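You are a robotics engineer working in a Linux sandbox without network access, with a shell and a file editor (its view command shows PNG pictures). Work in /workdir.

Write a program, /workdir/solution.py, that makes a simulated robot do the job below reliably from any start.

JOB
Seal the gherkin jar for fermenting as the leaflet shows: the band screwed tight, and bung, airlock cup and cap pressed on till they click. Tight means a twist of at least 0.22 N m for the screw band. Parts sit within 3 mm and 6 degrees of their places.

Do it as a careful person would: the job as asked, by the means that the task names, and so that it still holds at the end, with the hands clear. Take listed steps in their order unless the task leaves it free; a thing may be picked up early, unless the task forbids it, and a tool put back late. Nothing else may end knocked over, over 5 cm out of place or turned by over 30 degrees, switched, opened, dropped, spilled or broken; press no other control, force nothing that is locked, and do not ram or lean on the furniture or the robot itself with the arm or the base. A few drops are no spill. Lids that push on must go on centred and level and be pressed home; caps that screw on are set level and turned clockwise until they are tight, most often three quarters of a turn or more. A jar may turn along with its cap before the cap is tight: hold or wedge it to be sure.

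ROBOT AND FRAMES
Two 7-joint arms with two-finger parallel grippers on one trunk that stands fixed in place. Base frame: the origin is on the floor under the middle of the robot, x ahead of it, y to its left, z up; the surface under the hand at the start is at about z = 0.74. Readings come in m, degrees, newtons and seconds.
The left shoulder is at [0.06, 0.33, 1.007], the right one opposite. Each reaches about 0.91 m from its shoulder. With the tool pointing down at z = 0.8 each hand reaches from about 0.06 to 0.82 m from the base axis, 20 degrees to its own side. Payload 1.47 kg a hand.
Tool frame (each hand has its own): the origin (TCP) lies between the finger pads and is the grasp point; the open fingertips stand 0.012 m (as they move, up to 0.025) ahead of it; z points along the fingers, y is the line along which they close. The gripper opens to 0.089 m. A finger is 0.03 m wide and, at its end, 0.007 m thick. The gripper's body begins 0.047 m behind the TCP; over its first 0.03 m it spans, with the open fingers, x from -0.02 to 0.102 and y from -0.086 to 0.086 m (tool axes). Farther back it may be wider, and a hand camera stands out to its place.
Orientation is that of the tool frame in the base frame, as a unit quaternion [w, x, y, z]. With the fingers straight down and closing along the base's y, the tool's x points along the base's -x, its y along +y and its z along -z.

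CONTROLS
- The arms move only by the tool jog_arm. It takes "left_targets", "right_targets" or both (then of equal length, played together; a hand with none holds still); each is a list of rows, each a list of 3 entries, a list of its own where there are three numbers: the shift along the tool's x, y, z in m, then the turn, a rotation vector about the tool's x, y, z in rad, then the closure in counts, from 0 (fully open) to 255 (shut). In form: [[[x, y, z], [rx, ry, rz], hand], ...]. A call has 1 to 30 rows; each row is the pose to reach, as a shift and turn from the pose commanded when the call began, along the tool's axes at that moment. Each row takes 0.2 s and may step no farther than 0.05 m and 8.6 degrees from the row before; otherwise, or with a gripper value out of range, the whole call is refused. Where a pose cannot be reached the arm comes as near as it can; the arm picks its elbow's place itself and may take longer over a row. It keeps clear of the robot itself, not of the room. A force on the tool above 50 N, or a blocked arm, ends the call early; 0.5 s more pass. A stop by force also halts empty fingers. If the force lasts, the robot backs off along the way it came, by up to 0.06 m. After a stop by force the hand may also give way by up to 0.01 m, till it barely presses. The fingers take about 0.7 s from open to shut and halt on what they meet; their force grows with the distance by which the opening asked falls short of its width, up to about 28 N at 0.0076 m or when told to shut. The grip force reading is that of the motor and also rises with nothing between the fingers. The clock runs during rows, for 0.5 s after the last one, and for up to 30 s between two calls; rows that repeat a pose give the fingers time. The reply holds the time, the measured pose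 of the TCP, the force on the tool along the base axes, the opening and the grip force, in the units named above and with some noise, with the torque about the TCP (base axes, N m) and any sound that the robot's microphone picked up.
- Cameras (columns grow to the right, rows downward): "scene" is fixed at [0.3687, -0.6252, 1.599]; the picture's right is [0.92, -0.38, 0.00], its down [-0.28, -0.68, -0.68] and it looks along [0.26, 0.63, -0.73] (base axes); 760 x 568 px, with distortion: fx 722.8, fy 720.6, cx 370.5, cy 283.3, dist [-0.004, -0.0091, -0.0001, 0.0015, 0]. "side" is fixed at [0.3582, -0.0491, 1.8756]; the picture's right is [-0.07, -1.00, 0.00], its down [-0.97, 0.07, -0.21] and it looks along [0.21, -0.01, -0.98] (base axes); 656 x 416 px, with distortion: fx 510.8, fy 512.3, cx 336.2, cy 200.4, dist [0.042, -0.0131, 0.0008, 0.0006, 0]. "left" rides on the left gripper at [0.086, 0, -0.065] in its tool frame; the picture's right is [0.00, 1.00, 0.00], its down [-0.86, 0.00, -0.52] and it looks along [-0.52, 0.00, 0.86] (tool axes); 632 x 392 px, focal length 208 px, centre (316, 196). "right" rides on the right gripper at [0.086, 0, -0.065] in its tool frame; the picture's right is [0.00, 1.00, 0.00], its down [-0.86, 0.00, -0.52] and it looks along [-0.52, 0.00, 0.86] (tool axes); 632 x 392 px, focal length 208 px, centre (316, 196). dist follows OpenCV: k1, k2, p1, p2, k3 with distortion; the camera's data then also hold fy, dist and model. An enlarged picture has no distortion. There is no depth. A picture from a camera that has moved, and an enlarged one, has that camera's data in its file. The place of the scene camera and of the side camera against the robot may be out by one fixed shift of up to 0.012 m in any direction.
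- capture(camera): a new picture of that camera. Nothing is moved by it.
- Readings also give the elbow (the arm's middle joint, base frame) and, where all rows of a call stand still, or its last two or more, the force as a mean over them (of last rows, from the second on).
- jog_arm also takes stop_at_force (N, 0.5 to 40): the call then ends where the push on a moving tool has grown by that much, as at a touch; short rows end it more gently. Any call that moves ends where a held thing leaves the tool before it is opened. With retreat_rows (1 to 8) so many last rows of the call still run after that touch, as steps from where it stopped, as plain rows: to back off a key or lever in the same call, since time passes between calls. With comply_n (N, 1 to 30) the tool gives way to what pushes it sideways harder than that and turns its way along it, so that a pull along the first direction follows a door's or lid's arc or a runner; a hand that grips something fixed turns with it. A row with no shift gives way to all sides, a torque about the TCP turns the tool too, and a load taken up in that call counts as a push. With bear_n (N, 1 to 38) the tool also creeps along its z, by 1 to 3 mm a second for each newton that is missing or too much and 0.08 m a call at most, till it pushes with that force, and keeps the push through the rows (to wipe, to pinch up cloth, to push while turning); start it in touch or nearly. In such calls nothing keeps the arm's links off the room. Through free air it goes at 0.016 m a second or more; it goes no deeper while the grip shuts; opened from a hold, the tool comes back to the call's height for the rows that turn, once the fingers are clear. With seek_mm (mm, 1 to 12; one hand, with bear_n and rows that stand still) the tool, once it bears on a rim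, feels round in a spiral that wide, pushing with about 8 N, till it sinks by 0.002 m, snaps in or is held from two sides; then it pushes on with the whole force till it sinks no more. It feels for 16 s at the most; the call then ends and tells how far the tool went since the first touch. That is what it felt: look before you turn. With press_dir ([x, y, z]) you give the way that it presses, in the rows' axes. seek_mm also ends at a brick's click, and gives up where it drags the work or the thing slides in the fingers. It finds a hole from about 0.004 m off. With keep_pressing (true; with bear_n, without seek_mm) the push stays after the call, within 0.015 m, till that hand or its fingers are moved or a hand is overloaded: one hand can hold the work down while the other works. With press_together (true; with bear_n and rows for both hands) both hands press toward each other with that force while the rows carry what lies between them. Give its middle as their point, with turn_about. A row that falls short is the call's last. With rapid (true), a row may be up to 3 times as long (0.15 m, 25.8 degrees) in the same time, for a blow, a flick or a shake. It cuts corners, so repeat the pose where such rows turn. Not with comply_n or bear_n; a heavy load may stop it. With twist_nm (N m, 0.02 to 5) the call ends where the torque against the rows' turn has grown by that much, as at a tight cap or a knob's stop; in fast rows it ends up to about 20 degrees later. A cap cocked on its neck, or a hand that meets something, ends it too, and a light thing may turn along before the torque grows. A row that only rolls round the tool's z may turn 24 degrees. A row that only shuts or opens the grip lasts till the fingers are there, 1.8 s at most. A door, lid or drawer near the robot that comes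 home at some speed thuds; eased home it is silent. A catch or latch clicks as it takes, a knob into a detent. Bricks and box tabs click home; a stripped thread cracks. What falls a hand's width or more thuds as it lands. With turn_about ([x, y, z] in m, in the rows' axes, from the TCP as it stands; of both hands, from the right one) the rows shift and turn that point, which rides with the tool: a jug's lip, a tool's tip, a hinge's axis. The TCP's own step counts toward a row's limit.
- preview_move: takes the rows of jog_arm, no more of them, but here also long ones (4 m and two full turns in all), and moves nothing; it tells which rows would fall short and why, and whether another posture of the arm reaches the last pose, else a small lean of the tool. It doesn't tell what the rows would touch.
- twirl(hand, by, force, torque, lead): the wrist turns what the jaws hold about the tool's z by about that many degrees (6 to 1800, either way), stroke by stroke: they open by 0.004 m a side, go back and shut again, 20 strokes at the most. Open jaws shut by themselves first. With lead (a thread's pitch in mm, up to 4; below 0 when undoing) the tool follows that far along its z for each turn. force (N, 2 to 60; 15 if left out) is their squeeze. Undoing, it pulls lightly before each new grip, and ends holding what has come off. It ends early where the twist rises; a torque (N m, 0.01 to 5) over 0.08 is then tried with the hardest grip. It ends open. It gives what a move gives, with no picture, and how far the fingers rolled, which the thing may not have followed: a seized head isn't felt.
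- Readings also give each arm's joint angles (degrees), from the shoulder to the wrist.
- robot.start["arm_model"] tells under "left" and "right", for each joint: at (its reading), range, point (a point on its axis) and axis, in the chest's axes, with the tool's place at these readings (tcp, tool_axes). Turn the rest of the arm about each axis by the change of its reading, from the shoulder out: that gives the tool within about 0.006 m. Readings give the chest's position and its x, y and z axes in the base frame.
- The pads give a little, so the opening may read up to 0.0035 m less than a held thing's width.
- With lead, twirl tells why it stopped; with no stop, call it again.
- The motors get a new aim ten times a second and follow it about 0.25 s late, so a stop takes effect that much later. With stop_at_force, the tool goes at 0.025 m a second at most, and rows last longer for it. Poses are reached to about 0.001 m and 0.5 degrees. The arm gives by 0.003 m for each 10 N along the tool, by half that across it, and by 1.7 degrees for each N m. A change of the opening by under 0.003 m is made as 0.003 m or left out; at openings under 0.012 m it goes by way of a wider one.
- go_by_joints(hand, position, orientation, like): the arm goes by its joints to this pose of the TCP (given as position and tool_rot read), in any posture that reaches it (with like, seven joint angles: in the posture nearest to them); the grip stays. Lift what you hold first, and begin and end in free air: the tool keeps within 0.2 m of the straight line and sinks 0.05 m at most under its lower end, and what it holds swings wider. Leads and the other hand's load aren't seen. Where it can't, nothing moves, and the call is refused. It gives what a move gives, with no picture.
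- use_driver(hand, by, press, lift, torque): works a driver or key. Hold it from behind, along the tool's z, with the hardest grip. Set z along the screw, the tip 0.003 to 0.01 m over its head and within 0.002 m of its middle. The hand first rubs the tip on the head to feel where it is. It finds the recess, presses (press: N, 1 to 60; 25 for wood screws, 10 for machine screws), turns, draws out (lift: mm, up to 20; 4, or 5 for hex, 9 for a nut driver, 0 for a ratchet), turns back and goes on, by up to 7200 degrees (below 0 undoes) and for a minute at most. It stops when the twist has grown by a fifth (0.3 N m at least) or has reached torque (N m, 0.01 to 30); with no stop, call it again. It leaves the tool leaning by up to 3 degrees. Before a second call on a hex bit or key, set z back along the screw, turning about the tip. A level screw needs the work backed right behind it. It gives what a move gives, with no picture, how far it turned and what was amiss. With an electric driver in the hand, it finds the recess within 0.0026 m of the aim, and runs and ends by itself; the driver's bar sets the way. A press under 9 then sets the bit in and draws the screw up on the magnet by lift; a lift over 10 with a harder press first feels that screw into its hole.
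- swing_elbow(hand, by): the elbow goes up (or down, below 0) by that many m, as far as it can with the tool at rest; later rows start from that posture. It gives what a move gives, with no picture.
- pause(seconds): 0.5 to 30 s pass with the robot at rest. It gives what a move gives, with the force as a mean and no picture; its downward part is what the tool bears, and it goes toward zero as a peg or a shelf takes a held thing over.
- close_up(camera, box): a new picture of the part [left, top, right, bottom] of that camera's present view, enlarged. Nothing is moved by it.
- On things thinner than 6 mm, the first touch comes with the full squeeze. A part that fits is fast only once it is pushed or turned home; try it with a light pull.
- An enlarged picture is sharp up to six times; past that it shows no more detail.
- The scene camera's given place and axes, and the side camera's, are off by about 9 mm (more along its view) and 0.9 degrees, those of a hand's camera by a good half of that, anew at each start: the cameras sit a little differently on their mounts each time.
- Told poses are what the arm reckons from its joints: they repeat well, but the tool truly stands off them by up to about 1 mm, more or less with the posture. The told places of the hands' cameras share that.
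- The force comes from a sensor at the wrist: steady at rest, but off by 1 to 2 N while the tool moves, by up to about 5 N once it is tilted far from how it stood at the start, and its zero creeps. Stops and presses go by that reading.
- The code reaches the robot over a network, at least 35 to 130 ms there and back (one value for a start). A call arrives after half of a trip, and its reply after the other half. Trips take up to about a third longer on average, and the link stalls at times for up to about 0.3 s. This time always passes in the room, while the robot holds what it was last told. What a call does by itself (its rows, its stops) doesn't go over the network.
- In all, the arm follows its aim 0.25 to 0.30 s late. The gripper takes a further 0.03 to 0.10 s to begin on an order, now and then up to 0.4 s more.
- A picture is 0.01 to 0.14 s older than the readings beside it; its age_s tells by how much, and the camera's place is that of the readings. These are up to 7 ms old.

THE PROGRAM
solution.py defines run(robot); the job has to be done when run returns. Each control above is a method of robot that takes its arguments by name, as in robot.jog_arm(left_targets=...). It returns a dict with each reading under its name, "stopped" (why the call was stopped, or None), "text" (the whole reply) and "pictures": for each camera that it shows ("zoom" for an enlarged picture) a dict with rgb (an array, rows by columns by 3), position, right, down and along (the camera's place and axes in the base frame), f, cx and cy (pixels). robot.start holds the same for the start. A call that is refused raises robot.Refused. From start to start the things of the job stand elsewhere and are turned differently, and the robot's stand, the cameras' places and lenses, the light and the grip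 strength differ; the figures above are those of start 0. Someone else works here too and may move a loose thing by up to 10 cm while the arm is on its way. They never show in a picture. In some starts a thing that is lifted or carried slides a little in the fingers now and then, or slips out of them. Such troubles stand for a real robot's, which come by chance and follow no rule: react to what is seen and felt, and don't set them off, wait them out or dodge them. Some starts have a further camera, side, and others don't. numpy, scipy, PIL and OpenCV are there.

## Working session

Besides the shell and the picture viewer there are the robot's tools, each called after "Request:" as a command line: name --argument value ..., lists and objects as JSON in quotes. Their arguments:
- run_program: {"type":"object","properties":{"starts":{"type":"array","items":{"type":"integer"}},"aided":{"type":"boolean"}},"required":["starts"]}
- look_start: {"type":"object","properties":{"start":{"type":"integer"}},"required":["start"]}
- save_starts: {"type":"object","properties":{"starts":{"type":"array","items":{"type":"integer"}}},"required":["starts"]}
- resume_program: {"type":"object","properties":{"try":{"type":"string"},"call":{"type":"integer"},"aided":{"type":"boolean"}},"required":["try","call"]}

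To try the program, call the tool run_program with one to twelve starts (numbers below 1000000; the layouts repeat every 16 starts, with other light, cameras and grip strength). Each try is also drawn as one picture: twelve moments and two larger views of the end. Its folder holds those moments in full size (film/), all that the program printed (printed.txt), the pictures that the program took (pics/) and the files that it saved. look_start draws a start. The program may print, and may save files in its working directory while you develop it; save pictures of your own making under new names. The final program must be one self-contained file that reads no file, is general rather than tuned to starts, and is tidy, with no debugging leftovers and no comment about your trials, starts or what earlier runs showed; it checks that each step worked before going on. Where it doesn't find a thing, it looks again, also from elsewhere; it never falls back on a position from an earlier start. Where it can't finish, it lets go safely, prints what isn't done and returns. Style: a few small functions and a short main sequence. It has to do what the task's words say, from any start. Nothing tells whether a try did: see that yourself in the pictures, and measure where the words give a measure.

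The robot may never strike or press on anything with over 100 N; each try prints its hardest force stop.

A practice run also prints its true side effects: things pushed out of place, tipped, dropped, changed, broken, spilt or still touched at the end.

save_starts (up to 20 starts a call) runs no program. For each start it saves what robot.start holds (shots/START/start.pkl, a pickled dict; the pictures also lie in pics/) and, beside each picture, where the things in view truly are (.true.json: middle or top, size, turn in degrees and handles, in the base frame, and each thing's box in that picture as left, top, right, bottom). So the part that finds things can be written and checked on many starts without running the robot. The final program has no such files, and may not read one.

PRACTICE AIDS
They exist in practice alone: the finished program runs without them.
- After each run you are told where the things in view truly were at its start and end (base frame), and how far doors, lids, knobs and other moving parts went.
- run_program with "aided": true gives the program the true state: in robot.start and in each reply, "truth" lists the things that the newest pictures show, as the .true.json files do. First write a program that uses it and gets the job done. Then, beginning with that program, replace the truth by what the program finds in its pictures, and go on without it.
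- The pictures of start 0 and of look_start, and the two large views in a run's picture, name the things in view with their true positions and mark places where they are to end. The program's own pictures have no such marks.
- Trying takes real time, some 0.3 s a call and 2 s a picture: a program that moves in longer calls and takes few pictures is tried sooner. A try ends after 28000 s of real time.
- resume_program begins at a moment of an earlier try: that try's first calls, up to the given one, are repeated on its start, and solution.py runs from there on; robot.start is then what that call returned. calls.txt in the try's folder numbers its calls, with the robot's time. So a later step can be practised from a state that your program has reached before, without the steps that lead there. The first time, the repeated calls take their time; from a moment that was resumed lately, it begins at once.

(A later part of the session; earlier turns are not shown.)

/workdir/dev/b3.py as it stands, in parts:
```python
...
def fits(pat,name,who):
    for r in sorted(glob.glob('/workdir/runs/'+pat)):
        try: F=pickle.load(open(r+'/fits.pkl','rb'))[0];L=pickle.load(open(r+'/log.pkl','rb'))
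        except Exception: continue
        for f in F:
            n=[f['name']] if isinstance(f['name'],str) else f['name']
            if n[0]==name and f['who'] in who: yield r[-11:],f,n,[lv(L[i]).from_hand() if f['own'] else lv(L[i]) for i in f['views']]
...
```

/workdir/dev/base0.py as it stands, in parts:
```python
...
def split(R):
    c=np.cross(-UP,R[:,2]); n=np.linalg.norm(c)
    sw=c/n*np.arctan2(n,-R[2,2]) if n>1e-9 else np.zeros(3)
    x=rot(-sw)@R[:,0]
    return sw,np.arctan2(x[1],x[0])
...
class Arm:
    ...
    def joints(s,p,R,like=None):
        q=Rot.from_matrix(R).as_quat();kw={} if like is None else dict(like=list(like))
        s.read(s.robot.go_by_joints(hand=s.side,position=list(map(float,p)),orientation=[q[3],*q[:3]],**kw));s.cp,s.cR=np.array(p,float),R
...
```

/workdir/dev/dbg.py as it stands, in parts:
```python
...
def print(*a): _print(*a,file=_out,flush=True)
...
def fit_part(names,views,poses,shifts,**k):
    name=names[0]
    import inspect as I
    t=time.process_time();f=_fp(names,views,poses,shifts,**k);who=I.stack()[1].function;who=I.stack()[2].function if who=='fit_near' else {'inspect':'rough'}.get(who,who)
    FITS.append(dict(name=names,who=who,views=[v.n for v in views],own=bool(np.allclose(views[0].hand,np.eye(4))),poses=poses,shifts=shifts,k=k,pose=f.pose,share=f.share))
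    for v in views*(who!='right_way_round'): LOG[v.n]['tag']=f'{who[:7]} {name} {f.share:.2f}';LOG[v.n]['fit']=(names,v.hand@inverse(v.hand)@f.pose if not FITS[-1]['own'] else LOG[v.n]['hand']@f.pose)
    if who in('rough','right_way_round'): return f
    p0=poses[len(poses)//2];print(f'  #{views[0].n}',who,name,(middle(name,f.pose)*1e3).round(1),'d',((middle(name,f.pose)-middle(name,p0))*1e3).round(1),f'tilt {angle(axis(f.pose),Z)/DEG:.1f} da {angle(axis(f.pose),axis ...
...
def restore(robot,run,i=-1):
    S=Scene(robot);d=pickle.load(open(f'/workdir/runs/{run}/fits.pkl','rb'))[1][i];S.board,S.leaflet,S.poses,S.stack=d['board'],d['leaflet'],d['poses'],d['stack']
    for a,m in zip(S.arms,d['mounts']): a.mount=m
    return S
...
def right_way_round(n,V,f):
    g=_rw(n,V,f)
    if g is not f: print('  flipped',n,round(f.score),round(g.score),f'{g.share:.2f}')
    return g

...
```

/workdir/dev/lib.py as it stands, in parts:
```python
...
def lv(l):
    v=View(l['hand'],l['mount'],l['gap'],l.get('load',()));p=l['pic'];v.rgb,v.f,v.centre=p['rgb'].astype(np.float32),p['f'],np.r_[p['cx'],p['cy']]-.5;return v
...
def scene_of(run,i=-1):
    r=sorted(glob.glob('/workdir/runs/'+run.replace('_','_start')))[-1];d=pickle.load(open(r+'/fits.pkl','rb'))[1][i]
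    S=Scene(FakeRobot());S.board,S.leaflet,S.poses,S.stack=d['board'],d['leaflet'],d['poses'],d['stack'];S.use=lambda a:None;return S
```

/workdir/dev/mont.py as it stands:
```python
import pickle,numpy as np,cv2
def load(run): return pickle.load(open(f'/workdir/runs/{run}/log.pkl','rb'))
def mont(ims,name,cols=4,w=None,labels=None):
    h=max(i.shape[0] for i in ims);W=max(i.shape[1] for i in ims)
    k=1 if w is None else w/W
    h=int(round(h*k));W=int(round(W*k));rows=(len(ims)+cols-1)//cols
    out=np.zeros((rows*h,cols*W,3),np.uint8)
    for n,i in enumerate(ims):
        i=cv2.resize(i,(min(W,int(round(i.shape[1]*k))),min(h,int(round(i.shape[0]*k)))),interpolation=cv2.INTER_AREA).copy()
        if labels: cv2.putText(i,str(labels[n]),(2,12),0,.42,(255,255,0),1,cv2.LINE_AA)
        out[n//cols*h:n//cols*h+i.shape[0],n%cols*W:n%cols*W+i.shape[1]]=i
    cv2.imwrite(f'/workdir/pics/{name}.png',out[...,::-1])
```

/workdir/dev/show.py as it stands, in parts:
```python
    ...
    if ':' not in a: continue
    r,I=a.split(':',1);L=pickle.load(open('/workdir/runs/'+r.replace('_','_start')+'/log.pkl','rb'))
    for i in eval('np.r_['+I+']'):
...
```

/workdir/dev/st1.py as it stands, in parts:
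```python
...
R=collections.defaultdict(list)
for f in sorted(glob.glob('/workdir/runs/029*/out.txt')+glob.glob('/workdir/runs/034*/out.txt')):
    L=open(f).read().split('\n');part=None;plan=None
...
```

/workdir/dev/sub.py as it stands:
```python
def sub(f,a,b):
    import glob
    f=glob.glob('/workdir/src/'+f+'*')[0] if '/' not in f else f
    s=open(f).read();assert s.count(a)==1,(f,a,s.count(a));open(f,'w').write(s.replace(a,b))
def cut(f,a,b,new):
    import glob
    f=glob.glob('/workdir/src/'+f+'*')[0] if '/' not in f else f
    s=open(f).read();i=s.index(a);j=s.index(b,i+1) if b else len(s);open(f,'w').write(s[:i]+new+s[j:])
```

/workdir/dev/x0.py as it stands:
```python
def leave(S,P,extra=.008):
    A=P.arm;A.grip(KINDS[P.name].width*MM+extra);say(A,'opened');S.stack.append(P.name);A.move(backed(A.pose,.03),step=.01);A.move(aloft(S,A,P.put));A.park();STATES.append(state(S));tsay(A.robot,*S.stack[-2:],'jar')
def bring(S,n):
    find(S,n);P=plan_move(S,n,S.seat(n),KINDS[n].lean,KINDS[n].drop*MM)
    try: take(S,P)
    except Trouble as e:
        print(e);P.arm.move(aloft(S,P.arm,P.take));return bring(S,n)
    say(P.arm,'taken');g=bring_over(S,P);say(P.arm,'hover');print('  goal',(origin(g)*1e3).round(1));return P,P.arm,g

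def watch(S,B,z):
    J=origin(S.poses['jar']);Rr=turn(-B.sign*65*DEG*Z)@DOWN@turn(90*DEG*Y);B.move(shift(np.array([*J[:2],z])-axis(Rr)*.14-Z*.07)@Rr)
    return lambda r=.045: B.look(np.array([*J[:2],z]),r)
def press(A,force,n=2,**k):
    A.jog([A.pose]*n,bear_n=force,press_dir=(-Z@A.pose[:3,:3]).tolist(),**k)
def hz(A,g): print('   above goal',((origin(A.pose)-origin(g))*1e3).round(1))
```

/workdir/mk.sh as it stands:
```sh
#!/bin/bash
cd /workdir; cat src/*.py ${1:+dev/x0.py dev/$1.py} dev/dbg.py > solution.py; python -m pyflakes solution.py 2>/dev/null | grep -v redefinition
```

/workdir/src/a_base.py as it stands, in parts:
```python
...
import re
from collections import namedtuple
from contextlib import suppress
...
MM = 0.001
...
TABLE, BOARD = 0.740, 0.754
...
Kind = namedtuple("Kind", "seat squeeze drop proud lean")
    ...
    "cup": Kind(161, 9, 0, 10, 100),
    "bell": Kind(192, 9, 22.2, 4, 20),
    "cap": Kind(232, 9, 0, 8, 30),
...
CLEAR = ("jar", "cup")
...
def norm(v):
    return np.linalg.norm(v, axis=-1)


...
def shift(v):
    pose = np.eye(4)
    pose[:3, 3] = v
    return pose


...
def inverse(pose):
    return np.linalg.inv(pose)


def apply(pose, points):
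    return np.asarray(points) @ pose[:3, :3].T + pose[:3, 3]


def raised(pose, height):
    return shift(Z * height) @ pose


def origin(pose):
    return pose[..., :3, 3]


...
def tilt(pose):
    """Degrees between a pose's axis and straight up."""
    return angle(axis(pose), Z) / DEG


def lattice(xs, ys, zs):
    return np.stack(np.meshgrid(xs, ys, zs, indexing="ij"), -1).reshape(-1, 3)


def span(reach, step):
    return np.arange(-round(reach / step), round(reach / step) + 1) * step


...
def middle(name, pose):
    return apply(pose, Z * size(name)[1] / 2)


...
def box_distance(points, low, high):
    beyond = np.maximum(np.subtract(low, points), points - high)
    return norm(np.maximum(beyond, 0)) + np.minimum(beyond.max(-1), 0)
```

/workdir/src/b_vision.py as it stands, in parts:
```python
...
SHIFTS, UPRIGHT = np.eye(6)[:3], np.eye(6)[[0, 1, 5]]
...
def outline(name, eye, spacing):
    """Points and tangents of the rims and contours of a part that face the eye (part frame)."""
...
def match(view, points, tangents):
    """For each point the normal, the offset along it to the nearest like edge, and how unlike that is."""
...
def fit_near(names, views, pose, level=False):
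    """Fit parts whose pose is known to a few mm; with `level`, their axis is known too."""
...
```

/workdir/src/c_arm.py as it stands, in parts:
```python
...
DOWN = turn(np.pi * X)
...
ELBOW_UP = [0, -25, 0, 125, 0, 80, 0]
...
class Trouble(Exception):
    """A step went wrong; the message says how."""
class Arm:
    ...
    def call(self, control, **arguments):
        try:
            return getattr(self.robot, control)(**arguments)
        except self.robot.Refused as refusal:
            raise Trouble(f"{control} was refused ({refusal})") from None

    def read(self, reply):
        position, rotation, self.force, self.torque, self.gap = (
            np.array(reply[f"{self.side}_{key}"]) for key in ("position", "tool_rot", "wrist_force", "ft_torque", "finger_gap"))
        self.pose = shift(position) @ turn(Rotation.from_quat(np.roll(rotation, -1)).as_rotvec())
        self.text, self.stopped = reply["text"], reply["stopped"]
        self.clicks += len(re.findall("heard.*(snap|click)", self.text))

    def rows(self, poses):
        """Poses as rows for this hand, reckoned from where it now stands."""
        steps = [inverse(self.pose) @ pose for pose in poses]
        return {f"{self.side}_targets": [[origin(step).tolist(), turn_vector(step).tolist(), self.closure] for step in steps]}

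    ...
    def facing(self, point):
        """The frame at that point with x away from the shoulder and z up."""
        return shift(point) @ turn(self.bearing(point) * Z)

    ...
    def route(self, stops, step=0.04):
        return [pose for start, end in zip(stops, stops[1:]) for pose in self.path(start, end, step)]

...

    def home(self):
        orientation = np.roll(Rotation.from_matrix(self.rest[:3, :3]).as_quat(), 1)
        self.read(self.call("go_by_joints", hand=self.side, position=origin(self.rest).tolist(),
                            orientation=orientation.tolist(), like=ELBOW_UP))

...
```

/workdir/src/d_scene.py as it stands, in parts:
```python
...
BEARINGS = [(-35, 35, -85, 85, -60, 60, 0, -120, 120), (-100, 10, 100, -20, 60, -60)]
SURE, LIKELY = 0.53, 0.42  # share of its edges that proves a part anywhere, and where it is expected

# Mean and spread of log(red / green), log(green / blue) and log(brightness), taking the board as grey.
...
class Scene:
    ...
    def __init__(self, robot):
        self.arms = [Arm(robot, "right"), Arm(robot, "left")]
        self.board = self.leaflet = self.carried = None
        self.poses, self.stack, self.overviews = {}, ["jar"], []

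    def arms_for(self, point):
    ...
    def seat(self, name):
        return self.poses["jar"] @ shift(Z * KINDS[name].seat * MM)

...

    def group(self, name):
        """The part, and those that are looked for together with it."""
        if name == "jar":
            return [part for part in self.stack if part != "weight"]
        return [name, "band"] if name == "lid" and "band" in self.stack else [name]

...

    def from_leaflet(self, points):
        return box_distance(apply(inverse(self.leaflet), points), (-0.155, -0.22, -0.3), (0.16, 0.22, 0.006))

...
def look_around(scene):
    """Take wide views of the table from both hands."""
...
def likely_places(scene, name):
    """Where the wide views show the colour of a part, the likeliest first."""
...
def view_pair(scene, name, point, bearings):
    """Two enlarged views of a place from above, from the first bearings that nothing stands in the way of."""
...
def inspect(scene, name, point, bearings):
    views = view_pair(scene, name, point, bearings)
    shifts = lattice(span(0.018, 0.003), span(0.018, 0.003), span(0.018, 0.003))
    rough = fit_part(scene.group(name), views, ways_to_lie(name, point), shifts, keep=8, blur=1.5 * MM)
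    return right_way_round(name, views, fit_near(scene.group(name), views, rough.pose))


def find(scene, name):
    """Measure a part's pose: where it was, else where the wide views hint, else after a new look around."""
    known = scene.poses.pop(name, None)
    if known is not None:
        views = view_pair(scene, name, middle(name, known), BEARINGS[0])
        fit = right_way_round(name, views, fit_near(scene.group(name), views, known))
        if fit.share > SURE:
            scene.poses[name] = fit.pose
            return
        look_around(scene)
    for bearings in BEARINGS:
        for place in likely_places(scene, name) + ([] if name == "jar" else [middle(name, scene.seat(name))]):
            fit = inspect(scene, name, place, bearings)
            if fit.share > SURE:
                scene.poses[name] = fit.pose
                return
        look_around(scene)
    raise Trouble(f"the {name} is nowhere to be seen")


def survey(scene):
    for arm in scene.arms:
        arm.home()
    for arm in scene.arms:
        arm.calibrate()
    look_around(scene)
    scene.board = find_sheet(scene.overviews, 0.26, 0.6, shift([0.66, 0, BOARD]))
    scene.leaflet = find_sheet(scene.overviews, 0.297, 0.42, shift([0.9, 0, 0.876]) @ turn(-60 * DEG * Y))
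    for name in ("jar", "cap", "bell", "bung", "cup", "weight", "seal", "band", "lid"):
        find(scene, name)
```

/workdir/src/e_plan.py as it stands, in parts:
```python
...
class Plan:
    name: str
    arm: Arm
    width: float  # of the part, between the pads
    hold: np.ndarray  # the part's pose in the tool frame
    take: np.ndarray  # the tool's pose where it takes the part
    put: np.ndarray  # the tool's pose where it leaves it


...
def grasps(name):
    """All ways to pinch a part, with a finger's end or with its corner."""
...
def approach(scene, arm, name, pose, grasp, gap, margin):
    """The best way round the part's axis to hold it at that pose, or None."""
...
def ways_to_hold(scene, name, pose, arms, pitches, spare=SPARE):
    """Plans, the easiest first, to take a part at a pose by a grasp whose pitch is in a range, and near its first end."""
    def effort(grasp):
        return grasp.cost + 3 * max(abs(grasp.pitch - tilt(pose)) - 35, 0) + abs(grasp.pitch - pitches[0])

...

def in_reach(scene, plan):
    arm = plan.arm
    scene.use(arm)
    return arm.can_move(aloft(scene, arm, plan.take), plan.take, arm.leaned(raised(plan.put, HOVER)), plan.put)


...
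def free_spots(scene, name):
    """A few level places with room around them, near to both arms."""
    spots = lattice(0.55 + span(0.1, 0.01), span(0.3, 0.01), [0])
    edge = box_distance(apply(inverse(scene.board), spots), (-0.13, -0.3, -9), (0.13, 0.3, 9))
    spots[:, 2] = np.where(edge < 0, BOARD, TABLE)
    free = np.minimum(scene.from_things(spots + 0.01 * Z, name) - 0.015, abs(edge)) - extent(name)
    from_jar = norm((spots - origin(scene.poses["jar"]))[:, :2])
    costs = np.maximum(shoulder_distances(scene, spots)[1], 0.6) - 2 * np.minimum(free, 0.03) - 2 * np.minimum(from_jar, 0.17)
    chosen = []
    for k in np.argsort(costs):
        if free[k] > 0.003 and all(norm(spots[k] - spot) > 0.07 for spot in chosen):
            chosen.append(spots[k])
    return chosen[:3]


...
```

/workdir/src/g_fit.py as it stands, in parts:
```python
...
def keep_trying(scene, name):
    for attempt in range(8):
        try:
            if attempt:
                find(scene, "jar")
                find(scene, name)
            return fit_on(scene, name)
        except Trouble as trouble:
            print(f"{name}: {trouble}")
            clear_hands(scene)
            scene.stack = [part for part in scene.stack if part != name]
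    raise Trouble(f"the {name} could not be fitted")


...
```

```bash
cd /workdir; sed -n 116,124p runs/029_start72/calls.txt | cut -c1-200; cat > dev/x7.py <<'E'

def J(A,t=''): _print(t,np.round(A.reply['left_joint angles']).astype(int),np.round(A.reply['left_elbow'],2),origin(A.pose).round(3),[l[:200] for l in A.text.split('\n') if not l.startswith(('left_','right_','chest','t:'))])
def gj(A,pose,like=ELBOW_UP):
    try:
        A.read(A.call("go_by_joints",hand=A.side,position=origin(pose).tolist(),orientation=np.roll(Rotation.from_matrix(pose[:3,:3]).as_quat(),1).tolist(),**({'like':like} if like else {})));J(A,'went');return True
    except Trouble as e: _print(e)
def run(robot):
    S=restore(robot,'029_start72',0);A=S.arms[1];J(A,'start')
    goal=A.facing([.587,.13,.96])@DOWN
    def pv(*t):
        P=A.route([A.pose,*t]);P=[P[k] for k in np.unique(np.linspace(0,len(P)-1,30).astype(int))];_print('pv',A.call('preview_move',**A.rows(P))['text'][:330])
    pv(raised(A.pose,.05),goal)
    pv(raised(A.pose,.15),goal)
    pv(A.facing(origin(A.pose)+.03*Z)@DOWN,goal)
    A.read(A.call('swing_elbow',hand='left',by=.1));J(A,'swing')
    pv(raised(A.pose,.05),goal)
    gj(A,A.facing(origin(A.pose)+.08*Z)@DOWN) or gj(A,A.rest)
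    pv(raised(A.pose,.05),goal)
E
./mk.sh x7
```

```text
116 178.1 s jog_arm
117 178.9 s jog_arm
118 181.8 s jog_arm
119 183.0 s jog_arm
120 184.5 s jog_arm
121 184.6 s close_up
122 190.2 s jog_arm
123 190.3 s capture
124 190.4 s capture
```

Request:
resume_program --try "029_start72" --call 121 --aided true

```text
start 72: the program ran to its end; ended at 193 s after 9 calls; force stops 0; side effects: pickle weight is still touched; picture: runs/035_start72/film.png
truly, at the start (base frame, m): gherkin jar middle [0.759, 0.273, 0.829], turned -142.0 degrees; pickle weight middle [0.52, 0.396, 0.76], turned -126.0 degrees; rubber jar seal middle [0.522, 0.024, 0.755], turned -170.0 degrees; holed jar lid middle [0.773, 0.151, 0.764], turned -67.0 degrees; airlock bell middle [0.698, -0.169, 0.777], turned 22.0 degrees; screw band middle [0.71, 0.409, 0.76], turned 164.0 degrees; rubber bung middle [0.63, 0.0, 0.764], turned -122.0 degrees; airlock cup middle [0.774, 0.077, 0.771], turned 40.0 degrees; airlock cap middle [0.533, -0.145, 0.761], turned 124.0 degrees; pickling board middle [0.66, 0.1, 0.755], turned -90.0 degrees
truly, at the end (base frame, m): gherkin jar middle [0.588, 0.131, 0.829], turned -162.0 degrees; pickle weight middle [0.497, 0.403, 0.866], turned -140.0 degrees; rubber jar seal middle [0.522, 0.024, 0.755], turned -170.0 degrees; holed jar lid middle [0.773, 0.151, 0.764], turned -67.0 degrees; airlock bell middle [0.698, -0.169, 0.777], turned 22.0 degrees; screw band middle [0.71, 0.409, 0.76], turned 164.0 degrees; rubber bung middle [0.63, 0.0, 0.764], turned -122.0 degrees; airlock cup middle [0.775, 0.081, 0.771], turned 84.0 degrees; airlock cap middle [0.533, -0.145, 0.761], turned 124.0 degrees; pickling board middle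 [0.66, 0.1, 0.755], turned -90.0 degrees
start [ 108  -28 -123  163    3  -43  -18] [0.15 0.47 1.25] [0.496 0.404 0.816] []
pv every row is in reach
pv every row is in reach
pv every row is in reach
swing [ 132  -19 -151  163  -13  -44    2] [0.17 0.42 1.27] [0.496 0.403 0.816] ['left hand out of reach, approached as far as the arm can: row 1']
pv every row is in reach
went [ 33   0 -43 129   0  51   0] [0.11 0.34 1.3 ] [0.497 0.403 0.896] []
pv every row is in reach
```

```bash
cd /workdir; for r in runs/029* runs/034*; do awk '/^== /{on=($2=="cup")} on' $r/out.txt | grep -E 'PLAN|POSTURE|^cup' | sed -E 's/hold \[[^]]*\]//; s/ +/ /g' | cut -c1-110 | tr '\n' '|' | cut -c1-420 | sed "s/^/${r##*start} /"; echo; done
```

```text
66 PLAN cup ((0, 100), 0.0) right pitch 80 w 34 to [0.59 0.04 0.92] lean/twist [(14, 123), (80, 5)] 0.4s|

67 PLAN cup ((0, 100), 0.0) right pitch 70 w 34 to [ 0.6 -0.06 0.92] lean/twist [(22, 56), (70, 3)] 0.3s|

68 PLAN cup ((0, 100), 0.0) left pitch 100 w 34 to [0.57 0.02 0.92] lean/twist [(14, 20), (100, 2)] 0.5s|

71 PLAN cup ((0, 100), 0.0) right pitch 60 w 34 to [0.62 0.07 0.92] lean/twist [(30, 111), (60, 5)] 0.3s|


73 PLAN cup ((0, 100), 0.0) left pitch 90 w 34 to [0.61 0.02 0.92] lean/twist [(30, -114), (90, 0)] 0.4s|

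74 PLAN cup ((0, 100), 0.0) None 1.0s|PLAN cup ((90, 20, 160),) left pitch 120 w 34 to [0.41 0.02 0.76] lean/twist [(34, 30), (30, 38)] 0.4s|PLAN cup ((0, 100), 0.0) right pitch 60 w 34 to [ 0.64 -0.05 0.92] lean/twist [(31, -42), (60, 4)] 0.1s|

75 PLAN cup ((0, 100), 0.0) right pitch 70 w 34 to [0.59 0.11 0.92] lean/twist [(21, -103), (70, 1)] 0.3s|

76 PLAN cup ((0, 100), 0.0) right pitch 60 w 34 to [ 0.64 -0.07 0.92] lean/twist [(30, -100), (60, -4)] 0.3s|

77 PLAN cup ((0, 100), 0.0) left pitch 40 w 34 to [0.6 0.12 0.92] lean/twist [(51, 34), (40, 90)] 2.0s|

78 PLAN cup ((0, 100), 0.0) right pitch 90 w 34 to [ 0.63 -0.03 0.92] lean/twist [(10, 95), (90, 2)] 0.5s|

79 PLAN cup ((0, 100), 0.0) right pitch 60 w 34 to [0.54 0.11 0.92] lean/twist [(30, 12), (60, -2)] 0.3s|

72 PLAN cup ((0, 100), 0.0) left pitch 100 w 34 to [0.59 0.13 0.92] lean/twist [(22, 15), (100, 1)] 0.5s| POSTURE 997 l [-151 -73 129 40 70 74 -10] 1.0611 [0.79 0.1 0.83]| POSTURE 999 l [-133 -53 127 85 69 65 -29] 1.159 [0.7 0.15 0.83]| POSTURE 1001 l [-152 -73 131 38 69 75 -9] 1.0579 [0.79 0.1 0.83]| POSTURE 1018 l [ -69 -56 88 142 176 51 -118] 1.1699 [0.6 0.13 1.01]|cup: the left arm fell short| POSTURE 1023 l [-65 -4

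80 PLAN cup ((0, 100), 0.0) left pitch 90 w 34 to [0.59 0.06 0.92] lean/twist [(10, -46), (90, -3)] 0.5s|

81 PLAN cup ((0, 100), 0.0) right pitch 70 w 34 to [ 0.57 -0.08 0.92] lean/twist [(22, -56), (70, 4)] 0.3s| POSTURE 788 r [ 28 -8 -1 129 164 10 -165] 1.3052 [ 0.55 -0.09 1.04]| POSTURE 810 r [-10 28 54 68 -23 94 13] 1.2499 [ 0.57 -0.08 1.1 ]|

82 PLAN cup ((0, 100), 0.0) right pitch 80 w 34 to [0.59 0.04 0.92] lean/twist [(14, 123), (80, 5)] 0.4s| POSTURE 713 r [ -92 43 116 106 142 -95 -152] 1.237 [ 0.35 -0.43 1.08]| POSTURE 720 r [ -5 -34 -10 128 -5 85 -13] 1.2791 [ 0.35 -0.43 1.08]|

85 PLAN cup ((0, 100), 0.0) left pitch 60 w 34 to [ 0.6 -0.07 0.92] lean/twist [(30, -112), (60, -4)] 0.3s|


87 PLAN cup ((0, 100), 0.0) right pitch 60 w 34 to [0.62 0.07 0.92] lean/twist [(30, 111), (60, 4)] 0.3s| POSTURE 835 r [-140 48 143 127 -26 94 11] 1.236 [ 0.35 -0.43 1.08]| POSTURE 839 r [ -5 -34 -10 128 -6 85 -13] 1.279 [ 0.35 -0.43 1.08]|

88 PLAN cup ((0, 100), 0.0) left pitch 100 w 34 to [0.59 0.13 0.92] lean/twist [(22, 15), (100, 1)] 0.7s|

89 PLAN cup ((0, 100), 0.0) left pitch 80 w 34 to [0.62 0. 0.92] lean/twist [(14, -112), (80, 0)] 0.4s|

90 PLAN cup ((0, 100), 0.0) None 1.2s|PLAN cup ((90, 20, 160),) left pitch 120 w 34 to [0.42 0.05 0.76] lean/twist [(33, 31), (30, 35)] 0.5s| POSTURE 744 l [15 76 2 40 6 31 25] 1.0273 [0.86 0.09 0.78]| POSTURE 747 l [14 69 3 48 6 31 24] 1.0619 [0.86 0.1 0.81]|PLAN cup ((0, 100), 0.0) right pitch 60 w 34 to [ 0.63 -0.04 0.92] lean/twist [(30, -41), (60, 3)] 0.1s|cup: the cup has shifted too far in the fingers|PLAN cup ((


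92 PLAN cup ((0, 100), 0.0) right pitch 60 w 34 to [ 0.64 -0.07 0.92] lean/twist [(30, -100), (60, -5)] 0.3s| POSTURE 707 r [ 77 14 -48 107 133 -6 -119] 1.2841 [ 0.63 -0.07 1.05]|cup: the cup has shifted too far in the fingers| POSTURE 786 r [ -5 -34 -10 129 -5 85 -13] 1.278 [ 0.35 -0.43 1.08]|cup: the cup is nowhere to be seen|cup: the cup is nowhere to be seen|cup: the cup is nowhere to be seen|cup: the cup is nowhere
```

```bash
cd /workdir/dev; cat > j1.py <<'E'
from lib import *
for r in sorted(glob.glob('/workdir/runs/029*')+glob.glob('/workdir/runs/034*')):
    F=pickle.load(open(r+'/fits.pkl','rb'))[0];L=None;o=[]
    for f in F:
        if f['name'][0]=='jar' and f['who'] in('find','inspect') and f['share']>.4:
            L=L or pickle.load(open(r+'/log.pkl','rb'));V=[lv(L[n]) for n in f['views']]
            st=shift([*middle('jar',f['pose'])[:2],BOARD]);u=fit_part(f['name'],V,[st],lattice(span(.015,MM),span(.015,MM),[0]),free=SHIFTS[:2])
            o.append(f"{len(f['name'])}:z{(f['pose'][2,3]-BOARD)*1e3:.0f} t{tilt(f['pose']):.0f} {f['share']:.2f}>{u.share:.2f}")
    print(r[-2:],' | '.join(o[:7]))
E
python j1.py
```

```text
66 1:z1 t0 0.61>0.60 | 1:z0 t0 0.60>0.59
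67 1:z-2 t16 0.77>0.29 | 1:z0 t0 0.68>0.66
68 1:z1 t0 0.70>0.68 | 1:z1 t0 0.67>0.64
71 1:z1 t1 0.67>0.57
72 1:z0 t0 0.70>0.69 | 1:z-0 t0 0.70>0.69 | 1:z-0 t0 0.67>0.68 | 1:z0 t0 0.70>0.69 | 1:z0 t0 0.67>0.66 | 1:z-2 t0 0.62>0.56 | 1:z-1 t0 0.67>0.66
73 1:z-1 t0 0.73>0.70 | 1:z-1 t0 0.75>0.70
74 1:z4 t1 0.60>0.42
75 1:z0 t1 0.65>0.60
76 1:z3 t0 0.64>0.55 | 6:z2 t0 0.58>0.44
77 1:z2 t1 0.65>0.56 | 7:z0 t0 0.53>0.53 | 7:z1 t0 0.59>0.55
78 1:z1 t0 0.69>0.63
79 1:z1 t0 0.74>0.67
72 1:z0 t0 0.70>0.69 | 1:z-0 t0 0.66>0.66 | 1:z1 t0 0.66>0.65 | 1:z2 t0 0.67>0.56 | 1:z2 t0 0.68>0.59 | 1:z1 t0 0.69>0.67 | 5:z-0 t1 0.77>0.76
80 1:z1 t0 0.69>0.68 | 3:z1 t0 0.71>0.69
81 1:z2 t0 0.70>0.60 | 3:z1 t0 0.77>0.75
82 1:z1 t0 0.74>0.72
85 1:z3 t1 0.71>0.53
86 1:z1 t1 0.66>0.63 | 1:z-1 t0 0.64>0.60 | 1:z1 t0 0.67>0.62 | 1:z1 t1 0.67>0.57 | 1:z1 t0 0.67>0.57 | 1:z-1 t0 0.65>0.60
87 1:z2 t0 0.67>0.59 | 1:z2 t0 0.67>0.60
88 1:z1 t0 0.72>0.63 | 1:z1 t0 0.65>0.57 | 1:z0 t0 0.68>0.67 | 1:z2 t0 0.67>0.60 | 1:z1 t0 0.65>0.63
89 1:z1 t1 0.66>0.57 | 6:z1 t0 0.68>0.64 | 6:z1 t1 0.65>0.63 | 6:z1 t0 0.67>0.59 | 6:z1 t0 0.67>0.65 | 6:z1 t0 0.68>0.64 | 6:z1 t0 0.67>0.61
90 1:z1 t0 0.69>0.65 | 5:z0 t1 0.81>0.76
91 1:z1 t1 0.71>0.62 | 1:z1 t1 0.68>0.64 | 2:z8 t3 0.54>0.39 | 2:z1 t0 0.78>0.78 | 2:z1 t2 0.76>0.70 | 2:z3 t2 0.74>0.60 | 2:z4 t1 0.73>0.52
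92 1:z1 t0 0.64>0.59 | 5:z1 t1 0.77>0.68 | 5:z2 t1 0.68>0.54 | 5:z2 t1 0.75>0.58 | 5:z1 t1 0.71>0.59 | 5:z1 t1 0.74>0.66 | 5:z1 t1 0.77>0.67
```

```bash
cd /workdir; cat > dev/st2.py <<'E'
import re,glob,numpy as np,collections
R=collections.defaultdict(list)
for f in sorted(sum((glob.glob(f'/workdir/runs/{n}*/out.txt') for n in ('025','027','029','034')),[])):
    for l in open(f):
        m=re.match(r'\s+#\d+ (find|inspect) (\w+) \[(.*?)\] .* sh ([\d.]+)',l)
        if m and (m[2]=='jar' or float(m[3].split()[2])<850): R[m[2]].append(int(float(m[4])*100))
for k in R:
    v=np.sort(R[k]);print(k,len(v),v[(v>30)&(v<63)].tolist())
E
python dev/st2.py
```

```text
jar 164 [35, 43, 49, 50, 50, 52, 53, 54, 56, 57, 57, 57, 59, 59, 59, 59, 59, 60, 60, 60, 61, 61, 61, 62]
cap 53 [39, 42, 43]
bell 159 [31, 32, 32, 32, 33, 33, 33, 34, 35, 35, 36, 37, 38, 40, 42, 42, 43, 56, 59, 61, 62]
bung 50 [33, 35]
cup 133 [31, 32, 33, 38, 43, 44, 46, 46, 49, 49, 55, 56, 56, 57, 59, 61, 61, 62, 62, 62]
weight 116 [31, 31, 31, 31, 31, 32, 32, 33, 33, 35, 36, 37, 37, 38, 38, 40, 42, 46, 48, 50, 54, 59, 61, 61, 61]
seal 53 [36, 59, 59]
band 58 [61]
lid 94 [31, 31, 34, 35, 35, 39, 40, 52, 54, 54, 54, 55, 57, 61]
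```

```bash
cd /workdir; grep -E '#[0-9]+ (find|inspect) (jar|cup|lid|weight) .* sh 0\.(4[3-9]|5[0-5])' runs/0{25,27,29,34}*/out.txt | grep -vE '(cup|lid|weight) \[ *[-0-9.]+ +[-0-9.]+ +(8[5-9]|9)' | sed -E 's/runs.//; s/.out.txt: +//; s/ d \[[^]]*\]//; s/ +/ /g' | cut -c1-110
```

```text
025_start33#24 inspect weight [ 461. -139.8 753. ] tilt 4.5 da 86.4 sh 0.50 1.7s
025_start33#32 inspect weight [ 459.1 -139.9 754.9] tilt 0.8 da 89.2 sh 0.54 1.5s
025_start34#14 inspect jar [692.8 149.2 828. ] tilt 0.2 da 14.9 sh 0.50 0.7s
025_start36#14 inspect jar [642.4 46.4 827.2] tilt 0.6 da 14.5 sh 0.50 0.7s
025_start36#22 inspect cup [733.3 23.3 773.9] tilt 89.8 da 178.3 sh 0.46 1.8s
025_start36#24 inspect cup [452.2 -98.9 754.5] tilt 165.8 da 101.5 sh 0.43 2.0s
025_start37#22 inspect cup [ 613.4 -188.1 768.6] tilt 90.7 da 22.1 sh 0.49 2.1s
025_start37#24 inspect cup [499.8 -87.2 762.4] tilt 177.9 da 91.6 sh 0.44 2.0s
025_start39#14 inspect jar [649.2 57.3 826. ] tilt 0.5 da 15.5 sh 0.43 0.8s
025_start39#22 inspect jar [647.3 54.9 828.7] tilt 0.6 da 14.5 sh 0.52 0.7s
025_start40#22 inspect cup [775.1 77.7 769. ] tilt 89.9 da 170.1 sh 0.46 2.1s
025_start40#30 inspect cup [773.1 74.8 773.7] tilt 88.5 da 169.8 sh 0.49 1.9s
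025_start42#22 inspect cup [860.8 79. 757.2] tilt 90.8 da 170.4 sh 0.55 2.0s
027_start52#14 inspect jar [637.9 47.2 830.4] tilt 7.0 da 2.5 sh 0.49 0.2s
027_start55#30 inspect lid [765.8 -2.3 760.8] tilt 176.5 da 6.4 sh 0.54 0.5s
027_start55#59 find lid [765.7 -2.1 761.6] tilt 176.7 da 1.7 sh 0.54 0.5s
027_start55#63 find lid [766. -2.1 760.7] tilt 176.3 da 1.7 sh 0.55 0.5s
027_start55#67 find lid [765.9 -2.3 762.9] tilt 176.4 da 0.3 sh 0.52 0.4s
029_start77#98 find jar [599.6 116.2 829.3] tilt 0.0 da 0.0 sh 0.53 2.2s
034_start86#30 inspect lid [ 983.5 -350.6 769.3] tilt 75.5 da 0.1 sh 0.54 0.4s
034_start86#71 inspect weight [527.8 191.8 788.6] tilt 74.2 da 0.2 sh 0.46 0.3s
034_start86#75 inspect weight [612.9 223.2 776.4] tilt 85.7 da 3.4 sh 0.48 0.3s
034_start91#86 find jar [594.3 102. 836.9] tilt 3.1 da 3.1 sh 0.54 0.7s
```

```bash
cd /workdir; cat > dev/st3.py <<'E'
import re,glob,sys,numpy as np,collections
R=collections.defaultdict(list);H=collections.defaultdict(list);G=collections.defaultdict(list)
for f in sorted(sum((glob.glob(f'/workdir/runs/{n}*/out.txt') for n in sys.argv[1:]),[])):
    part=None;L=open(f).read().split('\n')
    for i,l in enumerate(L):
        if l.startswith('== '): part=l.split()[1]
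        m=re.match(r'\s+#\d+ sight (\w+) \[(.*?)\] d \[(.*?)\] tilt (\S+) .* sh ([\d.]+)',l)
        if m and m[1]==part and float(m[2].split()[2])>850: R[part].append((float(m[5]),float(m[3].split()[2]),float(m[4]),np.hypot(*map(float,m[3].split()[:2]))))
        m=re.match(r'\s+#\d+ check_hold (\w+) .* sh ([\d.]+)',l)
        if m: H[m[1]].append(float(m[2]))
        m=re.match(r'\d+ grip .* gap (\S+) (\S+)',l)
        if m and 'check_hold' in L[i+1]: G[part].append(float(m[2]))
for k in R:
    v=np.array(R[k]);print(k,len(v),'sh',np.sort(v[:,0])[:4],'dz',np.sort(v[:,1])[[0,1,-2,-1]],'tilt',np.sort(v[:,2])[-3:],'xy',np.sort(v[:,3])[-3:].round(1),'hold',np.sort(H[k])[:3],'F',min(G[k]))
E
python dev/st3.py 029 034
```

```text
seal 22 sh [0.83 0.88 0.9  0.9 ] dz [-0.8 -0.2  1.6  1.7] tilt [1.2 1.3 1.3] xy [1.3 1.4 6.7] hold [0.93 0.95 0.95] F 10.1
lid 28 sh [0.6  0.61 0.62 0.63] dz [-0.8 -0.7  1.5  3.1] tilt [177.  177.6 179.5] xy [1.2 1.4 1.6] hold [0.59 0.87 0.88] F 21.4
band 21 sh [0.7  0.78 0.79 0.81] dz [-0.7 -0.5  1.6  2.4] tilt [1.  1.1 1.8] xy [1.6 1.8 2.2] hold [0.87 0.89 0.91] F 22.0
bung 21 sh [0.88 0.89 0.9  0.91] dz [-0.7 -0.3  1.3  1.3] tilt [1.1 1.6 1.6] xy [1.1 1.3 1.3] hold [0.48 0.52 0.53] F 5.5
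cup 20 sh [0.6  0.72 0.73 0.74] dz [-1.8 -0.1  0.8  0.9] tilt [0.5 0.5 1.1] xy [1.7 1.8 2.1] hold [0.24 0.31 0.57] F 22.2
bell 19 sh [0.75 0.81 0.82 0.84] dz [-0.5 -0.3  1.1  2.1] tilt [0.8 2.1 3.4] xy [2.1 2.3 3.1] hold [0.8  0.87 0.87] F 19.7
cap 19 sh [0.88 0.97 0.97 0.97] dz [-0.1  0.3  1.3  1.4] tilt [0.9 0.9 1.1] xy [1.  1.2 1.3] hold [0.88 0.89 0.95] F 22.0
weight 28 sh [0.5  0.5  0.55 0.61] dz [-8.9 -7.9  4.8  6.2] tilt [161.4 167.  173. ] xy [6.  7.6 8.2] hold [0.32 0.46 0.46] F 17.8
```

```bash
cd /workdir; grep -hE 'sight weight \[ *[-0-9.]+ +[-0-9.]+ +(8[5-9]|9)' runs/0{29,34}*/out.txt | awk '{print $(NF-1), $(NF-5)}' | sort | tr '\n' ';'; echo; grep -E -B3 'sight band .* sh 0.70' runs/0{29,34}*/out.txt | cut -c1-200; grep -E -B6 'sight seal .*sh 0.83' runs/0{29,34}*/out.txt | cut -c1-200 | head -20; grep -hE 'check_hold (bung|weight).* sh 0.[345]' runs/0{29,34}*/out.txt | sort -k15 | head -12
```

```text
0.50 1.4;0.50 127.5;0.55 158.2;0.61 161.4;0.64 173.0;0.67 157.3;0.68 167.0;0.93 0.2;0.93 0.3;0.93 0.4;0.93 0.4;0.94 0.4;0.94 0.5;0.94 0.7;0.95 0.1;0.95 0.2;0.95 0.2;0.95 0.3;0.95 0.3;0.95 0.4;0.96 0.2;0.96 0.3;0.96 0.3;0.96 0.4;0.97 0.1;0.97 0.4;0.97 0.6;0.98 0.3;
runs/029_start77/out.txt-457 grip r [594.9 116.  879.5] F [-0.6 -0.6 -0.1] T [-0.03 -0.03  0.2 ] gap 0.0881 27.5 []
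runs/029_start77/out.txt-522 screw_band<fit_on left -0.5 l [598.1 117.2 913.1] F [-0.2  0.   0. ] T [ 0.08 -0.05 -0.46] gap 0.0597 23.5 ['stopped in row 11 (left hand): the torque grew by the amount a
runs/029_start77/out.txt-527 tight l [598.4 117.7 913.3] F [ 0.1 -0.8  0.1] T [ 0.1  -0.03  0.34] gap 0.0597 27.2 []
runs/029_start77/out.txt:  #70 sight band [599.5 116.3 905.4] d [ 1.7 -1.4  2.4] tilt 1.1 da 1.1 sh 0.70 0.4s
runs/029_start74/out.txt-  #55 sight jar [635.6 -45.  829.2] d [ 0.  -0.5  0.2] tilt 0.0 da 0.0 sh 0.64 0.2s
runs/029_start74/out.txt-  #57 check_hold seal [-14.5  21.9  23.7] d [ 0.1 -0.1 -0.2] tilt 140.7 da 1.0 sh 0.96 0.1s
runs/029_start74/out.txt-328 touch<lower_in left 3.4 r [621.7 -28.7 936.1] F [0.2 0.1 0.4] T [ 0.04  0.03 -0.02] gap 0.008 16.0 ['stopped in row 10 (right hand): touch']
runs/029_start74/out.txt-358 touch<press_home left 10.5 r [636.4 -45.2 937. ] F [ 0.  -0.4  0.8] T [0.02 0.02 0.02] gap 0.036 0.5 ['stopped in row 9 (right hand): touch']
runs/029_start74/out.txt-362 press<press_home left -6.0 r [635.3 -44.5 931. ] F [-5.2 -3.4 35.4] T [-0.18  0.45  0.05] gap 0.0372 8.1 []
runs/029_start74/out.txt-363 press<press_home left 1.5 r [635.5 -44.9 932.5] F [0.3 0.3 0.4] T [-0.05  0.05  0.01] gap 0.0332 0.0 ['stopped in row 4 (right hand): the held thing left the tool']
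runs/029_start74/out.txt:  #58 sight seal [636.4 -44.5 902.7] d [0.6 0.9 0.7] tilt 1.2 da 1.2 sh 0.83 0.4s
  #127 check_hold bung [ 0.1 -0.  27.2] d [0.1 0.  0.1] tilt 180.0 da 0.0 sh 0.48 0.1s
  #102 check_hold bung [-2.4 -0.  28. ] d [-2.4  0.  -2.1] tilt 180.0 da 0.0 sh 0.53 0.1s
  #86 check_hold bung [ 0.1 -0.  27.2] d [0.1 0.  0.1] tilt 180.0 da 0.0 sh 0.54 0.1s
  #103 check_hold bung [ 0.1 -0.  27.2] d [0.1 0.  0.1] tilt 180.0 da 0.0 sh 0.55 0.1s
  #130 check_hold bung [ 0.  -0.  27.2] d [-0.  0. -0.] tilt 180.0 da 0.0 sh 0.55 0.1s
  #89 check_hold bung [ 0.1 -0.  27.2] d [0. 0. 0.] tilt 180.0 da 0.0 sh 0.56 0.1s
  #105 check_hold bung [-2.3 -0.  28. ] d [0.1 0.  0.1] tilt 180.0 da 0.0 sh 0.57 0.1s
  #106 check_hold bung [ 0.2 -0.  27.3] d [0.1 0.  0.1] tilt 180.0 da 0.0 sh 0.57 0.1s
  #139 check_hold bung [ 0.3 -0.  27.4] d [0.3 0.  0.3] tilt 180.0 da 0.0 sh 0.57 0.1s
  #106 check_hold bung [ 5.4  0.  28.9] d [-0.1  0.  -0.1] tilt 170.0 da 0.0 sh 0.58 0.1s
  #142 check_hold bung [ 0.3 -0.  27.4] d [0. 0. 0.] tilt 180.0 da 0.0 sh 0.58 0.1s
  #90 check_hold bung [ 0.1 -0.  27.2] d [0.1 0.  0.1] tilt 180.0 da 0.0 sh 0.58 0.1s
```

```bash
cd /workdir; cp -r src /tmp/src034; cd dev; cat > /tmp/ed.py <<'E'
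from sub import *
sub('a','"bell": Kind(192, 9, 22.2, 4, 20)','"bell": Kind(192, 9, 26, 4, 20)')
sub('a','from collections import namedtuple','from collections import Counter, namedtuple')
# arm
cut('c','    def read(self, reply):','        self.pose = shift','''    def read(self, reply):
        keys = "position", "tool_rot", "ft_torque", "finger_gap", "gripper_force", "joint angles"
        position, rotation, self.torque, self.gap, self.squeeze, self.joints = (
            np.array(reply[f"{self.side}_{key}"]) for key in keys)
''')
sub('c','''    def home(self):
''','''    def is_holding(self):
        return self.squeeze > 2.5 and self.gap > 0.6 * MM

    def is_twisted(self):
        """Whether the wrist is bent back or turned over, from where the arm runs into its joints' limits."""
        return self.joints[5] < 10 or abs(self.joints[4]) > 125

    def home(self):
''')
# scene
sub('d','''SURE, LIKELY = 0.53, 0.42  # share of its edges that proves a part anywhere, and where it is expected
''','''SURE, FAIR, LIKELY = 0.62, 0.55, 0.42  # share of a part's edges: ends a search, will do, confirms what is expected
''')
sub('d','''        self.poses, self.stack, self.overviews = {}, ["jar"], []
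''','''        self.poses, self.stack, self.overviews, self.tries = {}, ["jar"], [], Counter()
''')
sub('d','''    def group(self, name):
''','''    def is_over_jar(self, name, pose):
        """Whether a part at that pose is in the jar's neck or on top of it."""
        offset = middle(name, pose) - origin(self.poses["jar"])
        return norm(offset[:2]) < 0.045 and offset[2] > 0.11

    def group(self, name):
''')
sub('d','''    def from_leaflet(self, points):
''','''    def from_board(self, points):
        """How far points are outside the board's outline."""
        return box_distance(apply(inverse(self.board), points), (-0.13, -0.3, -9), (0.13, 0.3, 9))

    def from_leaflet(self, points):
''')
cut('d','def find(scene, name):','def survey','''def sightings(scene, name, known):
    """Fits of a part where it was last seen, where the wide views hint and on the jar; then again from elsewhere."""
    for again, bearings in enumerate(BEARINGS):
        if known is not None:
            views = view_pair(scene, name, middle(name, known), bearings)
            yield right_way_round(name, views, fit_near(scene.group(name), views, known))
        if again or known is not None:
            look_around(scene)
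        for place in likely_places(scene, name) + ([] if name == "jar" else [middle(name, scene.seat(name))]):
            yield inspect(scene, name, place, bearings)


def evidence(scene, name, fit):
    """A fit's share of edges, given that clear things show fewer and that rims on the jar pass for some."""
    return fit.share + (0.1 if name in CLEAR else -0.1 * scene.is_over_jar(name, fit.pose))


def find(scene, name):
    best, pose = FAIR, None
    for fit in sightings(scene, name, scene.poses.pop(name, None)):
        if evidence(scene, name, fit) > best:
            best, pose = evidence(scene, name, fit), fit.pose
        if best > SURE:
            break
    if pose is None:
        raise Trouble(f"the {name} is nowhere to be seen")
    scene.poses[name] = pose


''')
sub('d','''    for name in ("jar", "cap", "bell", "bung", "cup", "weight", "seal", "band", "lid"):
        find(scene, name)
''','''    find(scene, "jar")
    for name in ("cap", "bell", "bung", "cup", "weight", "seal", "band", "lid"):
        with suppress(Trouble):  # It is looked for again when its turn comes.
            find(scene, name)
''')
# plan
sub('e','''    width: float  # of the part, between the pads
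''','''    pitch: int
    width: float  # of the part, between the pads
''')
cut('e','    def effort(grasp):','def in_reach','''    def effort(choice):
        grasp, arm = choice
        failed = 100 * max(scene.tries[name, arm, grasp.pitch] - 1, 0)
        return grasp.cost + 3 * max(abs(grasp.pitch - tilt(pose)) - 35, 0) + abs(grasp.pitch - pitches[0]) + failed

    usable = [grasp for grasp in grasps(name) if abs(grasp.pitch - tilt(pose)) < (95 if name == "jar" else 65)
              and min(pitches) <= grasp.pitch <= max(pitches)]
    for grasp, arm in sorted(product(usable, arms), key=effort):
        hand = approach(scene, arm, name, pose, grasp.hand, grasp.width + spare, 1.4 * MM)
        if hand is not None:
            yield Plan(name, arm, grasp.pitch, grasp.width, inverse(grasp.hand), hand, hand)


''')
sub('e','''    edge = box_distance(apply(inverse(scene.board), spots), (-0.13, -0.3, -9), (0.13, 0.3, 9))
''','''    edge = scene.from_board(spots)
''')
E
python /tmp/ed.py 2>&1 || PYTHONPATH=. python /tmp/ed.py; cd ..; git status 2>/dev/null | head -1; diff -rq src /tmp/src034
```

```text
Traceback (most recent call last):
  File "/tmp/ed.py", line 1, in <module>
    from sub import *
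ModuleNotFoundError: No module named 'sub'
Files src/a_base.py and /tmp/src034/a_base.py differ
Files src/c_arm.py and /tmp/src034/c_arm.py differ
Files src/d_scene.py and /tmp/src034/d_scene.py differ
Files src/e_plan.py and /tmp/src034/e_plan.py differ
```

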